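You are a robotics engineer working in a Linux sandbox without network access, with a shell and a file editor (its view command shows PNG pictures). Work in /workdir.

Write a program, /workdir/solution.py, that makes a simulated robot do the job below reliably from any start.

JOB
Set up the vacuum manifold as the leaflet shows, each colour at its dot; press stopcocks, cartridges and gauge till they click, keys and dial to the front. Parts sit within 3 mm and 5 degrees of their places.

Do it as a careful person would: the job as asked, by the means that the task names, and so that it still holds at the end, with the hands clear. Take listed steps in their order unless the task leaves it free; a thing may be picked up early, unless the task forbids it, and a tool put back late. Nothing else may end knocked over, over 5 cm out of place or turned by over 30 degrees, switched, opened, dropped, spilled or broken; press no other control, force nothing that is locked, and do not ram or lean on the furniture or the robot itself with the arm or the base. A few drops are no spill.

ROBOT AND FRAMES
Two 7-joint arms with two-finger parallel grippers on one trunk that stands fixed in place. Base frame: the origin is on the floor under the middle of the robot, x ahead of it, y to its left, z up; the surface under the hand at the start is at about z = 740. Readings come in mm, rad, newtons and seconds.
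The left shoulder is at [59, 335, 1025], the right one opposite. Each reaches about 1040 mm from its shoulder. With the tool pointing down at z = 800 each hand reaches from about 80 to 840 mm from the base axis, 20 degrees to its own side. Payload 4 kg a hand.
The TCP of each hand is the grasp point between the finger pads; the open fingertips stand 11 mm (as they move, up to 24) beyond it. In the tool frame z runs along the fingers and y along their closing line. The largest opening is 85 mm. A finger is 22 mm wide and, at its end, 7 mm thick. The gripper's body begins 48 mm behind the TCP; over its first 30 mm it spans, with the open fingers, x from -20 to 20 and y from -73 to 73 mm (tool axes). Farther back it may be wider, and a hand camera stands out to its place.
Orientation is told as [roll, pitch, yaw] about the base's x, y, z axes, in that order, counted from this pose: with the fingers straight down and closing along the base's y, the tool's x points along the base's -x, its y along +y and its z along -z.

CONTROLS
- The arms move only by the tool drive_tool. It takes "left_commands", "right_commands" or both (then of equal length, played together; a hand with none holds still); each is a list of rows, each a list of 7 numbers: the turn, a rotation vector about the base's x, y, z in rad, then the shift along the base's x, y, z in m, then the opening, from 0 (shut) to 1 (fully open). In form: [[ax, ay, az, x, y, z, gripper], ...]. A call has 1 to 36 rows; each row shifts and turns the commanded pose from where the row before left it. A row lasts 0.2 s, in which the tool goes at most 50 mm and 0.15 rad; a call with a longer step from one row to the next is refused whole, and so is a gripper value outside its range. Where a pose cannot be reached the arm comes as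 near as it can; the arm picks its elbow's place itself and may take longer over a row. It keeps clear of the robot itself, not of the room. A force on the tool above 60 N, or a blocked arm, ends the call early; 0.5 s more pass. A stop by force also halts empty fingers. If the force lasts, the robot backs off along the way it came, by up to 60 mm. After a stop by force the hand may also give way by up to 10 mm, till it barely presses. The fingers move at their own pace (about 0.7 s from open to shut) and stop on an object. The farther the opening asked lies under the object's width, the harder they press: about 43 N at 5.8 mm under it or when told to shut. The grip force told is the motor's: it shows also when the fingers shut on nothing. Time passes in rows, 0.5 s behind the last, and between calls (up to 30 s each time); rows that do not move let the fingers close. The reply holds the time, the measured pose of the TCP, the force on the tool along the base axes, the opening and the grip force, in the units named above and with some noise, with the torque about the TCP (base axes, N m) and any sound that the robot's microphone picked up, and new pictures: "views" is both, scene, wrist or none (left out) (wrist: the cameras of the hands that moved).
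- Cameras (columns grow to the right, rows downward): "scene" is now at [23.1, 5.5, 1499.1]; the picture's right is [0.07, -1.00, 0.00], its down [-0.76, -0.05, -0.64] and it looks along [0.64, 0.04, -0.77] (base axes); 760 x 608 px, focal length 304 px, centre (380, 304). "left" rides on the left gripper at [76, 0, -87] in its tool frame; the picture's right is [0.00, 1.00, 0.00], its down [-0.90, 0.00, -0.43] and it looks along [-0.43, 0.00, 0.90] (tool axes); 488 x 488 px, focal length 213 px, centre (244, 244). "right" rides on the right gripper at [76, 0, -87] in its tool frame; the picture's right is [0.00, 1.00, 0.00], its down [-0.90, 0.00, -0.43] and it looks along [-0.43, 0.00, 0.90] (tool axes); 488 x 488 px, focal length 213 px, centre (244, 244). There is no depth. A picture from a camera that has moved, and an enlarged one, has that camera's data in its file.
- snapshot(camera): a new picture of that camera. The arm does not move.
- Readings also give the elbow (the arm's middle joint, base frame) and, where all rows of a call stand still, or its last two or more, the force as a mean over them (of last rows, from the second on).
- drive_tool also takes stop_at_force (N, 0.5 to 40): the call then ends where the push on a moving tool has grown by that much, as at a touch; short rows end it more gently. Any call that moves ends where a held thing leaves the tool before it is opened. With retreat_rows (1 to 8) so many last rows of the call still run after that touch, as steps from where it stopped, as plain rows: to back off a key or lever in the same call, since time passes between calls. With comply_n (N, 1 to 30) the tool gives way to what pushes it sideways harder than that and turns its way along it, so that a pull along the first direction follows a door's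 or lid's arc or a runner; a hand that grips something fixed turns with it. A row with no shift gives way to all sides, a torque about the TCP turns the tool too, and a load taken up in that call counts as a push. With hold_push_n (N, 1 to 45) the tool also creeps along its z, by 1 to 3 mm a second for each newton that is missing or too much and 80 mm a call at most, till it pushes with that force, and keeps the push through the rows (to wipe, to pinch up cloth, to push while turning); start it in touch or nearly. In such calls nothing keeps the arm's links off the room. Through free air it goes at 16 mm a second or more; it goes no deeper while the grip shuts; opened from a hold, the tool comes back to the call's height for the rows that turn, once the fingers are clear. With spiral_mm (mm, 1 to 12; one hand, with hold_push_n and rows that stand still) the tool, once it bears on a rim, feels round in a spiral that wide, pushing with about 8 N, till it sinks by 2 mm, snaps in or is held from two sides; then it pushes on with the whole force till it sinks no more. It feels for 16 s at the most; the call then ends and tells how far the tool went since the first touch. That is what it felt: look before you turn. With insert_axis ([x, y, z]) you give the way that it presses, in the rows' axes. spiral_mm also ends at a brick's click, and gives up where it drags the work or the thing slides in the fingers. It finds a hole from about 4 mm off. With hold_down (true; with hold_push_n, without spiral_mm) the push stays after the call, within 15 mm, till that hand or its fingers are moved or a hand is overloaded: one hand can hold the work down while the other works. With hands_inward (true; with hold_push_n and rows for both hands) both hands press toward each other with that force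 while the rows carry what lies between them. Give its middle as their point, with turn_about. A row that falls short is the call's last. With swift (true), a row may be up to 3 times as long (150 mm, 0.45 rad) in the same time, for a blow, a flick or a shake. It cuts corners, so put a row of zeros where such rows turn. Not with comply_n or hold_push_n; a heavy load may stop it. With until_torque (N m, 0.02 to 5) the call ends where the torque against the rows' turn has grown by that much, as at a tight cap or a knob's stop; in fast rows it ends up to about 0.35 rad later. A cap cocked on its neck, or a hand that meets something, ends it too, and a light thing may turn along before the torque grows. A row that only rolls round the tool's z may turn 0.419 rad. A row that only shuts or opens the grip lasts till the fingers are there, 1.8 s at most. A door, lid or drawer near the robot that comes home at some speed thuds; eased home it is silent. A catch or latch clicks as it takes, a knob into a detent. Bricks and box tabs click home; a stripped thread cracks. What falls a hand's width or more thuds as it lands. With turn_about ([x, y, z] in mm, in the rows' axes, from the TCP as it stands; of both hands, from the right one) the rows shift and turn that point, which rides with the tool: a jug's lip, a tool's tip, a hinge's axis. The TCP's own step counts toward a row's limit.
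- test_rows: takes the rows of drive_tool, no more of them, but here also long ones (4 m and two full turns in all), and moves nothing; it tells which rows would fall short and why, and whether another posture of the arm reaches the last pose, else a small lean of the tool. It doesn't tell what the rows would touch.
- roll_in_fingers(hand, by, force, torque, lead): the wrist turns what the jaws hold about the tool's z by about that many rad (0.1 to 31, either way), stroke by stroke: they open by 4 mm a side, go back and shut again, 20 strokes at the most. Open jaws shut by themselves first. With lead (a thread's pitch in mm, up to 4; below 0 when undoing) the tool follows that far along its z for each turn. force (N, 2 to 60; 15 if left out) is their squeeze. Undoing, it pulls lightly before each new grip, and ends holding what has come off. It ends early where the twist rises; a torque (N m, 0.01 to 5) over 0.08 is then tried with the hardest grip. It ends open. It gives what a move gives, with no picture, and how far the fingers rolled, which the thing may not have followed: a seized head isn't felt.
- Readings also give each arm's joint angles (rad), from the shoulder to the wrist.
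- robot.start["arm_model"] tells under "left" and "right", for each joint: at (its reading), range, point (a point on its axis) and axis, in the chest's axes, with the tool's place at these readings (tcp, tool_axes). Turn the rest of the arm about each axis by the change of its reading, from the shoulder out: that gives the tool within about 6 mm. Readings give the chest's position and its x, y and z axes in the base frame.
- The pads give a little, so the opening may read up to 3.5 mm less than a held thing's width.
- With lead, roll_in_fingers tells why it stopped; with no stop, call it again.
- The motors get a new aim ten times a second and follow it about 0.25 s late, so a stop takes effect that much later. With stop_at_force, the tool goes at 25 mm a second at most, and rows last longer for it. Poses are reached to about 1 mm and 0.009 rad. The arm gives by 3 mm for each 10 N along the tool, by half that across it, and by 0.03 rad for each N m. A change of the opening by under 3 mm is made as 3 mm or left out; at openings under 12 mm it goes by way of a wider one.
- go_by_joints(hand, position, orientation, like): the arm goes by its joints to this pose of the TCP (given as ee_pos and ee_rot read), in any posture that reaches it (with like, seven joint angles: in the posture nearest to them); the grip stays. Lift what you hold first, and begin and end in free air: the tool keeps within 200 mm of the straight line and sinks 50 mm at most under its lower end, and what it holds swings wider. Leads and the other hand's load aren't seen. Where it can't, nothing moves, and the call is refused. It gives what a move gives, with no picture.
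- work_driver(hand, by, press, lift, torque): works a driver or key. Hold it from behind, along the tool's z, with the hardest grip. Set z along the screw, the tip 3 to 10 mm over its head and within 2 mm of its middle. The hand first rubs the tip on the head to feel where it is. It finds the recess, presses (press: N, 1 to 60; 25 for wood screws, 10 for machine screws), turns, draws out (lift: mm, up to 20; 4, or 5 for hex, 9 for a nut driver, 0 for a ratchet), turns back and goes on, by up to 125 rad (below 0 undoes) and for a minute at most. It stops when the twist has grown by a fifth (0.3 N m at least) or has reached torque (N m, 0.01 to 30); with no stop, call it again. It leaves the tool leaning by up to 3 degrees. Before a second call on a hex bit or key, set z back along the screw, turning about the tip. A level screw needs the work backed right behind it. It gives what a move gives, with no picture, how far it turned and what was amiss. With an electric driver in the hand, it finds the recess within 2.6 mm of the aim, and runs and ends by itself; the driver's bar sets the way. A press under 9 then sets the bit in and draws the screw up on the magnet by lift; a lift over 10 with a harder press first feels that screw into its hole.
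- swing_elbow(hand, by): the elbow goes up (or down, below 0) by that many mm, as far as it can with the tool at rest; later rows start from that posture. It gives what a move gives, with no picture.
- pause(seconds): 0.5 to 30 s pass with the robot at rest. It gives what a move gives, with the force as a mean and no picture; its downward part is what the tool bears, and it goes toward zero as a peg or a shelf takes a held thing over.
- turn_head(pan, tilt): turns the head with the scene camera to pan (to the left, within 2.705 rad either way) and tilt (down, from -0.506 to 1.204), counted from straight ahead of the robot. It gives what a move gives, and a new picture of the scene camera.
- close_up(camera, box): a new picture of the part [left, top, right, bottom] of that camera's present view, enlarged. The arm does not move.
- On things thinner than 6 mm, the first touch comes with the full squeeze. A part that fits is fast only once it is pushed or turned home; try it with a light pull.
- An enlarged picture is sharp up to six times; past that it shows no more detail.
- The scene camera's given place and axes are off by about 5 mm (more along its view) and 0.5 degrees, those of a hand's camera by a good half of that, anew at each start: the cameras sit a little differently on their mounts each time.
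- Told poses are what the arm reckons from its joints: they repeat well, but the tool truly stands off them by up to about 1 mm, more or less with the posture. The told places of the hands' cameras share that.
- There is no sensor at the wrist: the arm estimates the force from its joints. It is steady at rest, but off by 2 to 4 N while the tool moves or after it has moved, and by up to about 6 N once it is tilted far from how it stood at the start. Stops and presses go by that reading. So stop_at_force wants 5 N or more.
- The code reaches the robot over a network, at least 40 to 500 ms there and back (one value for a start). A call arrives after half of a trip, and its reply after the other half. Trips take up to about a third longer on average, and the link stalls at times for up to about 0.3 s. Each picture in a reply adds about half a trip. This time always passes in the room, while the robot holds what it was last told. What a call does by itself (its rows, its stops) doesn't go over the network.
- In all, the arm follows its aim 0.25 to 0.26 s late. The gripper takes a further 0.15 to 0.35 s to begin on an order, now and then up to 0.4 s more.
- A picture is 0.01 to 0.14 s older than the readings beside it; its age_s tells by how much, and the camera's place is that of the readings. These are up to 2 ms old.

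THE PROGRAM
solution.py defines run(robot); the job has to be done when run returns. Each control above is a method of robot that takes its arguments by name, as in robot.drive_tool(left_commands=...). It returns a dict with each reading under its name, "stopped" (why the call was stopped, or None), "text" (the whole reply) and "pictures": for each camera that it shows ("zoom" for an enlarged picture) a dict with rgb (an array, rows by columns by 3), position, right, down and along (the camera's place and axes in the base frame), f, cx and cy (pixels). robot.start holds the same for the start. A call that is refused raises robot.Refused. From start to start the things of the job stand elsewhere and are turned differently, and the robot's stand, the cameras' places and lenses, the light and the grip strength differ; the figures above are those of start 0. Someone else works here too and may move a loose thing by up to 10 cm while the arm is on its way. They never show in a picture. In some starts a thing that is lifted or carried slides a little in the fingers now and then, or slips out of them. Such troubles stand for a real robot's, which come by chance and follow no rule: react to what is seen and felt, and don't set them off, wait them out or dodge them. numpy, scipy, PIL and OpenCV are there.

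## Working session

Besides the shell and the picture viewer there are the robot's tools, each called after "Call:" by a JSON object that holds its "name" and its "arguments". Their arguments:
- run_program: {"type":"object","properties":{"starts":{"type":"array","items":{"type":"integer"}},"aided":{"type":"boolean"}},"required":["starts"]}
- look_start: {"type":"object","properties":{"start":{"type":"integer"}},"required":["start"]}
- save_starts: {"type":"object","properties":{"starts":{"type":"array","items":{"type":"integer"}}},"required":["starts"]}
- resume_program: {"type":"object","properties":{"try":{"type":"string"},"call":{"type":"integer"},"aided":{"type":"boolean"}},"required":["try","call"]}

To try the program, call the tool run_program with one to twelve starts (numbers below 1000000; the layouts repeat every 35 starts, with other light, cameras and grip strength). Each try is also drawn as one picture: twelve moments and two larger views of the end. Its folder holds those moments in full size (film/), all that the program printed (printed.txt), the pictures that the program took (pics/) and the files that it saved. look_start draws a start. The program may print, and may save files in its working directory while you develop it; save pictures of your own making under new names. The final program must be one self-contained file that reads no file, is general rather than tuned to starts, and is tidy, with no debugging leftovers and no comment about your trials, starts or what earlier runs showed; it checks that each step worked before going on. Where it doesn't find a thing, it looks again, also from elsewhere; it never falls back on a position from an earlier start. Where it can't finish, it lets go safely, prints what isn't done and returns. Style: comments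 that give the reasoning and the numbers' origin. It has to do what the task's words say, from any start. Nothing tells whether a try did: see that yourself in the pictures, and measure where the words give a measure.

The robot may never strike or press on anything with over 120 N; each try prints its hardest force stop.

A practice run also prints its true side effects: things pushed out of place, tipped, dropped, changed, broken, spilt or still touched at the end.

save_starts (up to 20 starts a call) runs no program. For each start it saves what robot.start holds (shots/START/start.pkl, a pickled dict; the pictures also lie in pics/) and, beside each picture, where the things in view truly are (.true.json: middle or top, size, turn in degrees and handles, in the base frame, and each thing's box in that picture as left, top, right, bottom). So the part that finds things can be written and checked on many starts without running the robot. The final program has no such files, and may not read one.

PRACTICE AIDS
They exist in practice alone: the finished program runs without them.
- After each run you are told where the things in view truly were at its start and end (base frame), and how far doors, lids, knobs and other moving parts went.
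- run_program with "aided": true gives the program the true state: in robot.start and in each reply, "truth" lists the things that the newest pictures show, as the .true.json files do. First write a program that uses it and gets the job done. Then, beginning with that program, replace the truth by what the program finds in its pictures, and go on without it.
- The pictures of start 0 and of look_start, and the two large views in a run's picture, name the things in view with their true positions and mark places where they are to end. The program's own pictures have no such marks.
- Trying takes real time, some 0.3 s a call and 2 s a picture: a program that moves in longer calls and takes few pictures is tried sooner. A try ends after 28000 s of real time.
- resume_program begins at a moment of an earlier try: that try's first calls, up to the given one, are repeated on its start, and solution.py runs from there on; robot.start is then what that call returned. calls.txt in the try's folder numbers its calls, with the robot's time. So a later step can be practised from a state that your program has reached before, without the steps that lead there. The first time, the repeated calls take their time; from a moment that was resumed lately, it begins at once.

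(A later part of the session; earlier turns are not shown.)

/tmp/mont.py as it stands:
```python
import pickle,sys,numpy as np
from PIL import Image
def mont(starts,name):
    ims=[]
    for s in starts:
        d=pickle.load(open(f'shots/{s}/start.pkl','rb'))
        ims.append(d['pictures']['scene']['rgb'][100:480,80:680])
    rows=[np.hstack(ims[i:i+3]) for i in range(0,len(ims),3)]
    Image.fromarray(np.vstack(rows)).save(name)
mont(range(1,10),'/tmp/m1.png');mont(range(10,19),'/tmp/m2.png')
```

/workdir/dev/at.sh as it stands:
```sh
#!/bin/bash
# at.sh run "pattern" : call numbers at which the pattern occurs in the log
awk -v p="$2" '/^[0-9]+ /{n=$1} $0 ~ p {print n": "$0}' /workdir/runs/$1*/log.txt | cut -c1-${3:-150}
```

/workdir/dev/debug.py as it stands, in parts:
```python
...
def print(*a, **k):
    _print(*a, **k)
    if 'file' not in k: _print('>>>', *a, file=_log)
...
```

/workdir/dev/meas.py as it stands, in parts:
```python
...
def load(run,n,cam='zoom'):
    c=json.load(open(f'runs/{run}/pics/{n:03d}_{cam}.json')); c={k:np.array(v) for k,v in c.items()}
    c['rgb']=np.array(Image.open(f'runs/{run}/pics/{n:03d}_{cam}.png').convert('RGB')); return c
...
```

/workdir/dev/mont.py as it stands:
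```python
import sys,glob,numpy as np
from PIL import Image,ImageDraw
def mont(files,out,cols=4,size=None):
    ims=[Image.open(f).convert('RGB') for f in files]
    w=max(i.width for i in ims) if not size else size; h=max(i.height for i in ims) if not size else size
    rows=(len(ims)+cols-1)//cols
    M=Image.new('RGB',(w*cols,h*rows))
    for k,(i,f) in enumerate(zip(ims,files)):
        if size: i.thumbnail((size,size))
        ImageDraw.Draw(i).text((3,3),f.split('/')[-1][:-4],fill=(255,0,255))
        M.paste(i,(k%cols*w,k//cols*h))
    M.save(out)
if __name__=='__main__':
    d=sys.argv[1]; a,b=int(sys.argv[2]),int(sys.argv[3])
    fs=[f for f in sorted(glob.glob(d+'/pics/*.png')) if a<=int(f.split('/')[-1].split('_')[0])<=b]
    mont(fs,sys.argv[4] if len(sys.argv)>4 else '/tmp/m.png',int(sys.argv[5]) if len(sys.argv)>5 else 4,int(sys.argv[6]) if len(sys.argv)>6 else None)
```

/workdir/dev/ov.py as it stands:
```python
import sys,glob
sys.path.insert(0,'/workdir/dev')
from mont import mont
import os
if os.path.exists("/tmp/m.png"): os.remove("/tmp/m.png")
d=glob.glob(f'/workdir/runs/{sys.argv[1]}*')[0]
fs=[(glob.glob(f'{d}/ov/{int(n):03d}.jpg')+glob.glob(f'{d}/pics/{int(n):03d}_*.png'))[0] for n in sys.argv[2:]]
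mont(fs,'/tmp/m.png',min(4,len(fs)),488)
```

View /workdir/start0/pics/000_scene.png

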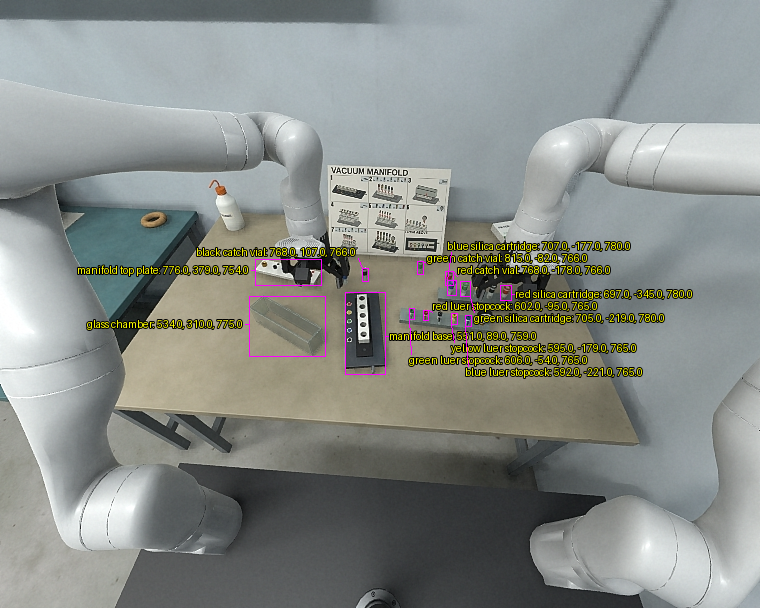

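```bash
cd /workdir && ls runs/022_start0 runs/022_start0/ov | head -50; dev/at.sh 022_start1 "== install|plan (left|right)" 160 | head -80; cat dev/layouts.py
```

```text
runs/022_start0:
calls.txt
film
film.png
log.txt
ov
pics
printed.txt
solution.py

runs/022_start0/ov:
011.jpg
011.pkl
013.jpg
013.pkl
015.jpg
015.pkl
017.jpg
017.pkl
020.jpg
020.pkl
022.jpg
022.pkl
025.jpg
025.pkl
028.jpg
028.pkl
030.jpg
030.pkl
033.jpg
033.pkl
036.jpg
036.pkl
040.jpg
040.pkl
045.jpg
045.pkl
048.jpg
048.pkl
050.jpg
050.pkl
055.jpg
055.pkl
058.jpg
058.pkl
061.jpg
061.pkl
067.jpg
067.pkl
070.jpg
24: == install blue vial cpu19
24:    plan right cost 0.0 width 18 lean 0 direct
27:    plan right cost 0.0 width 18 lean 0 direct
33:    plan right cost 0.0 width 17 lean 0 direct
43: == install black vial cpu20
43:    plan left cost 0.1 width 18 lean 8 direct
46:    plan left cost 0.1 width 18 lean 8 direct
52:    plan left cost 0.0 width 17 lean 7 direct
62: == install green vial cpu22
62:    plan left cost 0.1 width 18 lean 0 direct
64:    plan left cost 0.1 width 18 lean 0 direct
70:    plan left cost 0.5 width 17 lean 0 direct
82: == install red vial cpu24
82:    plan left cost 0.4 width 18 lean 8 direct
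84:    plan left cost 0.4 width 18 lean 8 direct
91:    plan left cost 0.0 width 17 lean 7 direct
102: == install yellow vial cpu26
102:    plan left cost 1.6 width 18 lean 30 direct
105:    plan left cost 1.5 width 18 lean 30 direct
112:    plan left cost 0.9 width 17 lean 30 direct
125: == install chamber cpu27
125:    plan left cost 0.0 width 58.0 lean 0 direct
127:    plan left cost 0.0 width 58.0 lean 0 direct
136:    plan left cost 0.0 width 58 lean 0 direct
149: == install plate cpu31
149:    plan left cost 1.8 width 58.0 lean 8 direct
151:    plan left cost 1.8 width 58.0 lean 8 direct
158:    plan left cost 1.8 width 58 lean 8 direct
172: == install green stopcock cpu34
172:    plan right cost 0.4 width 13.6 lean 0 direct
175:    plan right cost 0.4 width 13.6 lean 0 direct
182:    plan right cost 0.0 width 14 lean 0 direct
205: == install red stopcock cpu36
205:    plan right cost 0.5 width 13.6 lean 8 direct
207:    plan right cost 0.5 width 13.6 lean 8 direct
216:    plan right cost 0.0 width 14 lean 7 direct
240: == install black stopcock cpu38
240:    plan right cost 0.6 width 13.6 lean 8 direct
242:    plan right cost 0.6 width 13.6 lean 8 direct
249:    plan right cost 0.1 width 14 lean 7 direct
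275: == install yellow stopcock cpu40
275:    plan right cost 2.1 width 23.5 lean 8 direct
277:    plan right cost 2.1 width 23.5 lean 8 direct
286:    plan right cost 1.0 width 24 lean 8 direct
310: == install blue stopcock cpu42
310:    plan right cost 3.3 width 23.5 lean 15 direct
312:    plan right cost 3.3 width 23.5 lean 15 direct
320:    plan right cost 1.0 width 24 lean 15 direct
334: == install gauge cpu45
334:    plan right cost 1.0 width 16 lean 23 direct
336:    plan right cost 1.0 width 16 lean 23 direct
343:    plan right cost 0.7 width 16 lean 23 direct
364: == install yellow cartridge cpu47
364:    plan right cost 0.0 width 20.8 lean 0 direct
366:    plan right cost 0.0 width 20.8 lean 0 direct
372:    plan right cost 0.0 width 20 lean 0 direct
387:    plan right cost 0.0 width 20 lean 0 direct
425: == install black cartridge cpu51
425:    plan right cost 0.0 width 20.8 lean 0 direct
428:    plan right cost 0.0 width 20.8 lean 0 direct
434:    plan right cost 0.0 width 21 lean 0 direct
458: == install green cartridge cpu54
458:    plan right cost 0.4 width 20.8 lean 0 direct
460:    plan right cost 0.4 width 20.8 lean 0 direct
470:    plan right cost 0.4 width 20 lean 0 direct
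494: == install red cartridge cpu56
494:    plan right cost 0.2 width 20.8 lean 15 direct
496:    plan right cost 0.2 width 20.8 lean 15 direct
503:    plan right cost 0.5 width 21 lean 15 direct
539: == install blue cartridge cpu59
539:    plan right cost 0.4 width 20.8 lean 0 direct
541:    plan right cost 0.4 width 20.8 lean 0 direct
548:    plan right cost 0.4 width 21 lean 0 direct
import json,glob,numpy as np
ORDER=['red','yellow','green','blue','black']
def rz(a): c,s=np.cos(a),np.sin(a); return np.array([[c,-s,0],[s,c,0],[0,0,1.]])
def truth(s):
    T={}
    for f in glob.glob(f'shots/{s}/pics/*.true.json'):
        for t in json.load(open(f))['things']: T[t['name']]=t
    return T
def layout(s):
    T=truth(s); L={}
    def g(n,off=(0,0),z=740): t=T[n]; a=np.radians(t['yaw']); return np.array([*t['centre'][:2],z])+rz(a)@[*off,0],a
    L['base']=g('manifold base',(-10,0)); L['plate']=g('manifold top plate'); L['chamber']=g('glass chamber')
    for c in ORDER:
        if c+' catch vial' in T: L['vial '+c]=g(c+' catch vial')
    p,a=g('red luer stopcock',(0,5),748.5)
    for i,c in enumerate(['green','red','black','yellow','blue']): L['stopcock '+c]=(p+rz(a)@[42*(i-1),0,0],a)
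    L['gauge']=(p+rz(a)@[42*4,0,-1],a)
    p,a=g('red silica cartridge',z=748.5)
    for i,c in enumerate(['blue','green','yellow','black','red']): L['cartridge '+c]=(p+rz(a)@[42*(i-4),0,0],a)
    return L
```

```bash
cd /workdir && ls shots | head -40; python3 - <<'E'
import json
for s in (0,1,2,3,4,5):
    import glob
    d={}
    for f in glob.glob(f'shots/{s}/pics/*.true.json'):
        j=json.load(open(f))
        for u in (j['things'] if isinstance(j,dict) else j): d[u['name']]=u
    print(s,[(k,[round(x) for x in u.get('centre',[])],u.get('yaw')) for k,u in d.items() if 'stopc' in k or 'gauge' in k or 'cartr' in k])
E
```

```text
0
1
10
11
12
13
14
15
16
17
18
19
2
3
4
5
6
7
8
9
0 [('red luer stopcock', [602, -95, 765], -95.0), ('red silica cartridge', [697, -345, 780], -94.0), ('yellow luer stopcock', [595, -179, 765], -95.0), ('yellow silica cartridge', [702, -261, 780], -94.0), ('green luer stopcock', [606, -54, 765], -95.0), ('green silica cartridge', [705, -219, 780], -94.0), ('blue luer stopcock', [592, -221, 765], -95.0), ('blue silica cartridge', [707, -177, 780], -94.0)]
1 [('red luer stopcock', [458, -134, 765], -112.0), ('red silica cartridge', [649, -266, 780], -92.0), ('yellow luer stopcock', [427, -212, 765], -112.0), ('yellow silica cartridge', [653, -182, 780], -92.0), ('green luer stopcock', [474, -95, 765], -112.0), ('green silica cartridge', [655, -140, 780], -92.0), ('blue luer stopcock', [411, -251, 765], -112.0), ('blue silica cartridge', [656, -98, 780], -92.0)]
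2 [('red luer stopcock', [633, -97, 765], -83.0), ('red silica cartridge', [768, -294, 780], -82.0), ('yellow luer stopcock', [644, -181, 765], -83.0), ('yellow silica cartridge', [756, -211, 780], -82.0), ('green luer stopcock', [628, -56, 765], -83.0), ('green silica cartridge', [750, -170, 780], -82.0), ('blue luer stopcock', [649, -222, 765], -83.0), ('blue silica cartridge', [744, -128, 780], -82.0)]
3 [('red luer stopcock', [540, 11, 765], -88.0), ('red silica cartridge', [678, -219, 780], -82.0), ('yellow luer stopcock', [543, -73, 765], -88.0), ('yellow silica cartridge', [667, -136, 780], -82.0), ('green luer stopcock', [538, 53, 765], -88.0), ('green silica cartridge', [661, -94, 780], -82.0), ('blue luer stopcock', [544, -115, 765], -88.0), ('blue silica cartridge', [655, -52, 780], -82.0)]
4 [('red luer stopcock', [537, -60, 765], -62.0), ('red silica cartridge', [708, -205, 780], -95.0), ('yellow luer stopcock', [576, -134, 765], -62.0), ('yellow silica cartridge', [716, -121, 780], -95.0), ('green luer stopcock', [518, -22, 765], -62.0), ('green silica cartridge', [720, -79, 780], -95.0), ('blue luer stopcock', [596, -171, 765], -62.0), ('blue silica cartridge', [724, -37, 780], -95.0)]
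5 [('red luer stopcock', [507, -202, 765], -68.0), ('red silica cartridge', [678, -315, 780], -100.0), ('yellow luer stopcock', [538, -280, 765], -68.0), ('yellow silica cartridge', [692, -232, 780], -100.0), ('green luer stopcock', [492, -163, 765], -68.0), ('green silica cartridge', [699, -191, 780], -100.0), ('blue luer stopcock', [554, -319, 765], -68.0), ('blue silica cartridge', [706, -150, 780], -100.0)]
```

```bash
cd /workdir && dev/at.sh 022_start1 "close_up" 80 | awk -F: '$1>270 && $1<400' | head -30; ls runs/022_start1/ov | grep jpg | tr '\n' ' '
```

```text
275: 275 close_up {'camera': 'right', 'box': [105, 125, 267, 287]}
279: 279 close_up {'camera': 'right', 'box': [162, 164, 324, 326]}
285: 285 close_up {'camera': 'right', 'box': [163, 198, 325, 360]}
289: 289 close_up {'camera': 'right', 'box': [167, 175, 329, 337]}
293: 293 close_up {'camera': 'right', 'box': [170, 179, 332, 341]}
310: 310 close_up {'camera': 'right', 'box': [164, 148, 326, 310]}
314: 314 close_up {'camera': 'right', 'box': [164, 157, 326, 319]}
319: 319 close_up {'camera': 'right', 'box': [163, 198, 325, 360]}
322: 322 close_up {'camera': 'right', 'box': [168, 172, 330, 334]}
325: 325 close_up {'camera': 'right', 'box': [169, 178, 331, 340]}
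334: 334 close_up {'camera': 'right', 'box': [225, 105, 387, 267]}
338: 338 close_up {'camera': 'right', 'box': [166, 134, 328, 296]}
342: 342 close_up {'camera': 'right', 'box': [168, 197, 330, 359]}
345: 345 close_up {'camera': 'right', 'box': [145, 157, 337, 349]}
348: 348 close_up {'camera': 'right', 'box': [152, 169, 334, 351]}
364: 364 close_up {'camera': 'right', 'box': [107, 125, 269, 287]}
368: 368 close_up {'camera': 'right', 'box': [162, 157, 324, 319]}
371: 371 close_up {'camera': 'right', 'box': [161, 170, 323, 332]}
374: 374 close_up {'camera': 'right', 'box': [161, 165, 323, 327]}
378: 378 close_up {'camera': 'right', 'box': [160, 167, 322, 329]}
389: 389 close_up {'camera': 'right', 'box': [159, 166, 321, 328]}
392: 392 close_up {'camera': 'right', 'box': [158, 169, 320, 331]}
011.jpg 013.jpg 015.jpg 017.jpg 020.jpg 022.jpg 024.jpg 027.jpg 029.jpg 032.jpg 035.jpg 038.jpg 043.jpg 046.jpg 048.jpg 051.jpg 054.jpg 057.jpg 062.jpg 064.jpg 066.jpg 069.jpg 072.jpg 076.jpg 082.jpg 084.jpg 087.jpg 090.jpg 093.jpg 097.jpg 102.jpg 105.jpg 107.jpg 111.jpg 114.jpg 118.jpg 125.jpg 127.jpg 129.jpg 135.jpg 138.jpg 142.jpg 149.jpg 151.jpg 153.jpg 157.jpg 161.jpg 163.jpg 166.jpg 172.jpg 175.jpg 177.jpg 181.jpg 184.jpg 187.jpg 205.jpg 207.jpg 209.jpg 215.jpg 218.jpg 221.jpg 240.jpg 242.jpg 244.jpg 248.jpg 251.jpg 255.jpg 275.jpg 277.jpg 279.jpg 285.jpg 289.jpg 293.jpg 310.jpg 312.jpg 314.jpg 319.jpg 322.jpg 325.jpg 334.jpg 336.jpg 338.jpg 342.jpg 345.jpg 348.jpg 364.jpg 366.jpg 368.jpg 371.jpg 374.jpg 378.jpg 389.jpg 392.jpg 412.jpg 425.jpg 428.jpg 430.jpg 433.jpg 436.jpg 439.jpg 458.jpg 460.jpg 462.jpg 469.jpg 472.jpg 475.jpg 494.jpg 496.jpg 498.jpg 502.jpg 505.jpg 508.jpg 528.jpg 539.jpg 541.jpg 543.jpg 547.jpg 550.jpg 554.jpg 573.jpg 586.jpg 
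```

```bash
cd /workdir && python3 dev/ov.py 022_start1 312 310 314 319 334 364 539 586
```

```text
(no output)
```

View /tmp/m.png

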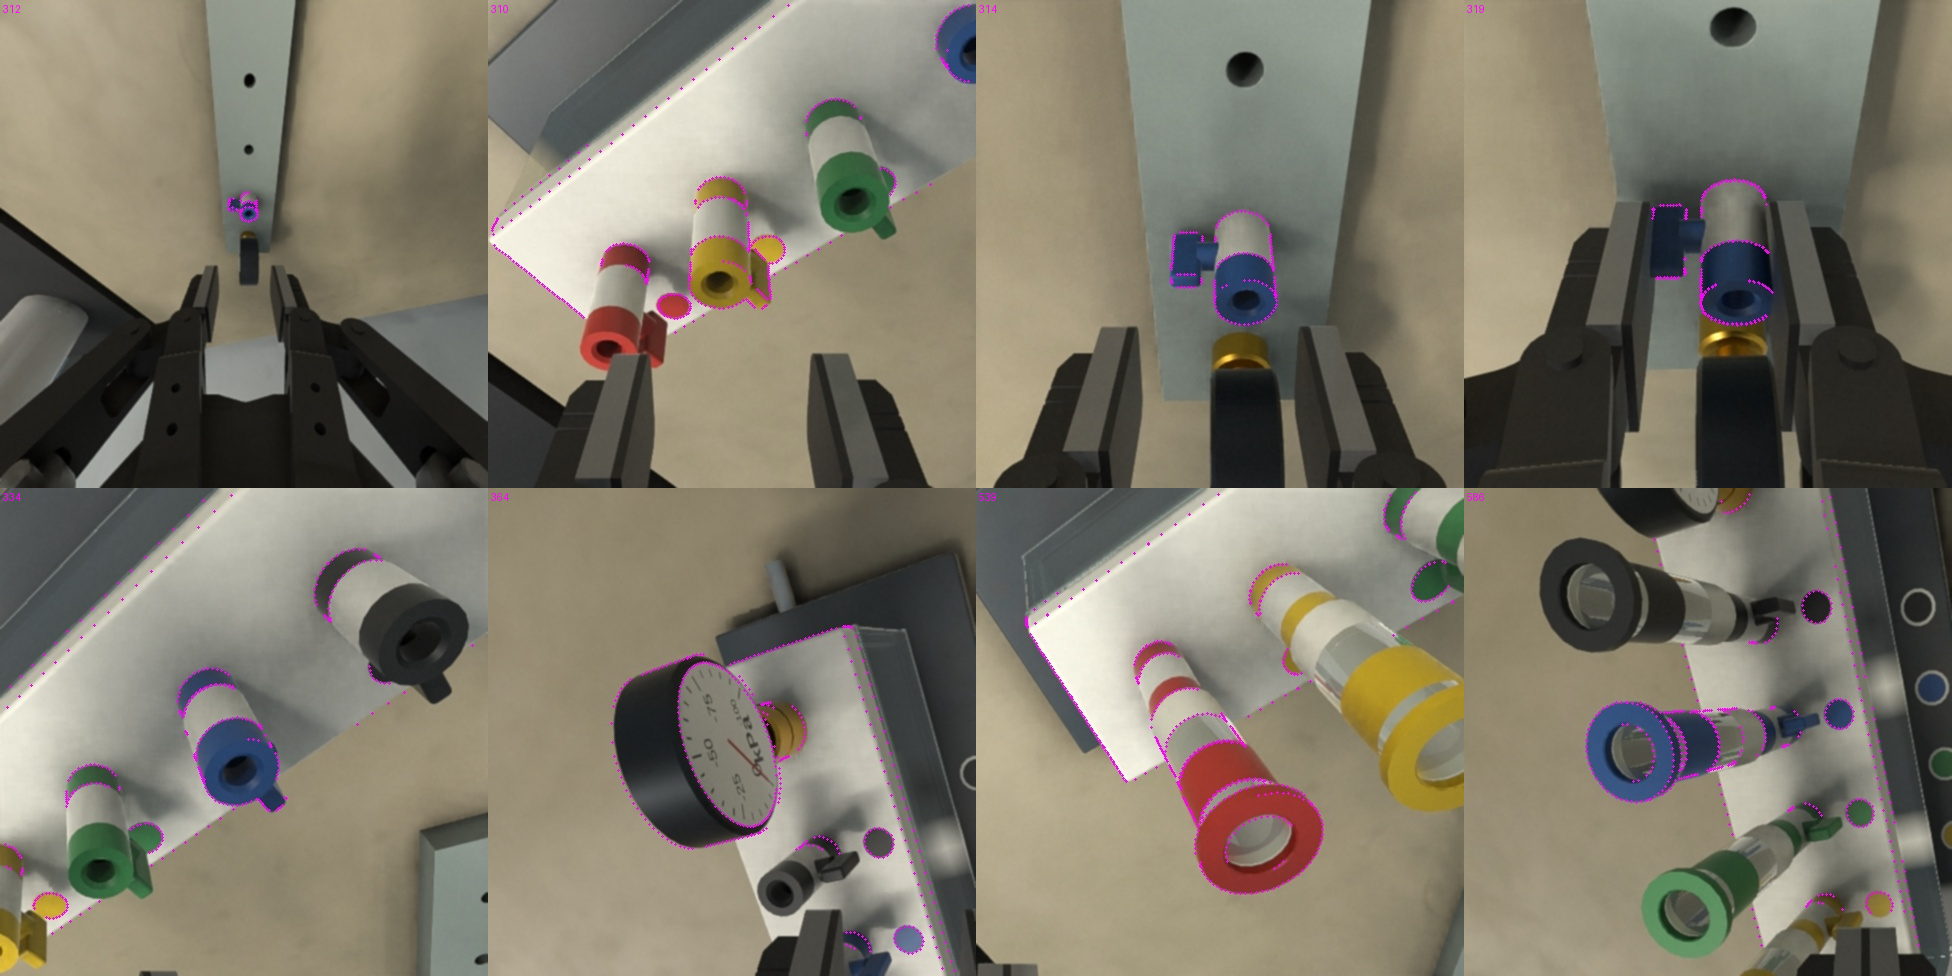

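```bash
cd /workdir && cat dev/sub.py dev/slides.py && python3 dev/slides.py 022 | head -70
```

```text
def sub(p,*pairs):
    p='/workdir/'+(p if '/' in p else 'src/'+p); s=open(p).read()
    for a,b in zip(pairs[::2],pairs[1::2]):
        assert s.count(a)==1,(p,a,s.count(a)); s=s.replace(a,b)
    open(p,'w').write(s)
def between(p,a,b,new):
    "replace from the start of a up to the start of b"
    p='/workdir/'+(p if '/' in p else 'src/'+p); s=open(p).read()
    assert s.count(a)==1,(p,a,s.count(a)); i=s.index(a); j=s.index(b,i+1) if b else len(s)
    open(p,'w').write(s[:i]+new+s[j:])
import sys,re,glob,numpy as np
lim=float(sys.argv[2]) if len(sys.argv)>2 else 1.8
for d in sorted(glob.glob(f'/workdir/runs/{sys.argv[1]}*')):
    on=False; fits=[]; n=0; count=0
    for l in open(d+'/log.txt'):
        if re.match(r'\d+ ',l): n=int(l.split()[0]); fits=[]
        if l.startswith('== install'): name=l.split(' cpu')[0][11:]
        if l.startswith('== approach'): on=True; count+=1
        elif l.startswith(('== enter','== survey','== pick')): on=False
        if on and l.startswith('   fit '+name):
            fits.append(l)
            if len(fits)==2:
                v=[np.array(x.split(),float) for x in re.findall(r'\[(.*?)\]',l)]
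                if np.linalg.norm(v[0])>lim or np.linalg.norm(v[1])>lim+1: print(d[14:],n,name,re.search(r'q\S+',fits[0])[0],'->',re.sub(r' +',' ',re.sub(r' at .*?(\||$)',' |',l[l.index(' q'):].strip())))
    print(d[14:],count,'carries')
022_start0 127 green vial q0.82 -> q0.75 d [2.8 0.5 0.3] [ 0.7 -4.9 -0. ] | err [ 1.9 -0.4 1.4] yaw 0 tilt 5/1
022_start0 131 green vial q0.82 -> q0.80 d [-0.1 0.1 -2.4] [ 0.1 -0.9 -0. ] | err [ 0.4 -0.4 -0.6] yaw 0 tilt 1/1
022_start0 153 chamber q0.47 -> q0.53 d [ 1.9 0.6 -0. ] [-0. 0.1 -0. ] | err [-1.9 -1.2 0.2] yaw 180 tilt 0/0
022_start0 11 carries
022_start1 35 blue vial q0.88 -> q0.89 d [0.1 1.5 2.4] [-0.6 0.9 -0. ] | err [-1.3 -1.2 -2.6] yaw 0 tilt 1/0
022_start1 93 red vial q0.84 -> q0.84 d [ 1. -0. 2.5] [1.2 0.4 0. ] | err [-2.1 5.5 -5.7] yaw 0 tilt 3/0
022_start1 97 red vial q0.78 -> q0.87 d [ 0.8 -2.8 5.6] [ 3. 0.9 -0. ] | err [-0.8 2.2 -2.4] yaw 0 tilt 2/0
022_start1 184 green stopcock q0.10 -> q0.64 d [ 1.6 0.6 -1.2] [-0.1 -0. 0.5] | err [ 0.9 -0.6 -0.7] yaw 1 tilt 0/0
022_start1 218 red stopcock q0.26 -> q0.75 d [ 1.4 1.2 -0.1] [0.4 0. 0.8] | err [0.2 0.2 0.8] yaw 0 tilt 0/1
022_start1 389 yellow cartridge q0.53 -> q0.56 d [1.2 0.1 4.1] [ 0. -0.1 0. ] | err [1.1 0.1 2.8] yaw 0 tilt 0/1
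022_start1 392 yellow cartridge q0.54 -> q0.62 d [ 1.4 -0.2 2.7] [ 0. -0.3 0. ] | err [0.6 0.9 1.7] yaw 0 tilt 1/1
022_start1 19 carries
022_start2 37 yellow vial q0.75 -> q0.79 d [1.3 0.1 3.4] [-0.3 0.7 -0. ] | err [ 1.2 0.7 -0.4] yaw 0 tilt 1/1
022_start2 40 yellow vial q0.72 -> q0.75 d [0.5 0.5 3.4] [-0.3 0.8 -0. ] | err [1.8 0.9 0.5] yaw 0 tilt 0/1
022_start2 61 blue vial q0.89 -> q0.93 d [-0. 1.5 -1.5] [-1.9 -0.7 0. ] | err [ 0. 0.1 -1.6] yaw 0 tilt 2/0
022_start2 154 chamber q0.31 -> q0.52 d [ 0.7 -0.3 -2.7] [-0. -0.2 0. ] | err [ 2. -0.3 1.5] yaw 0 tilt 1/0
022_start2 12 carries
022_start3 0 carries
```

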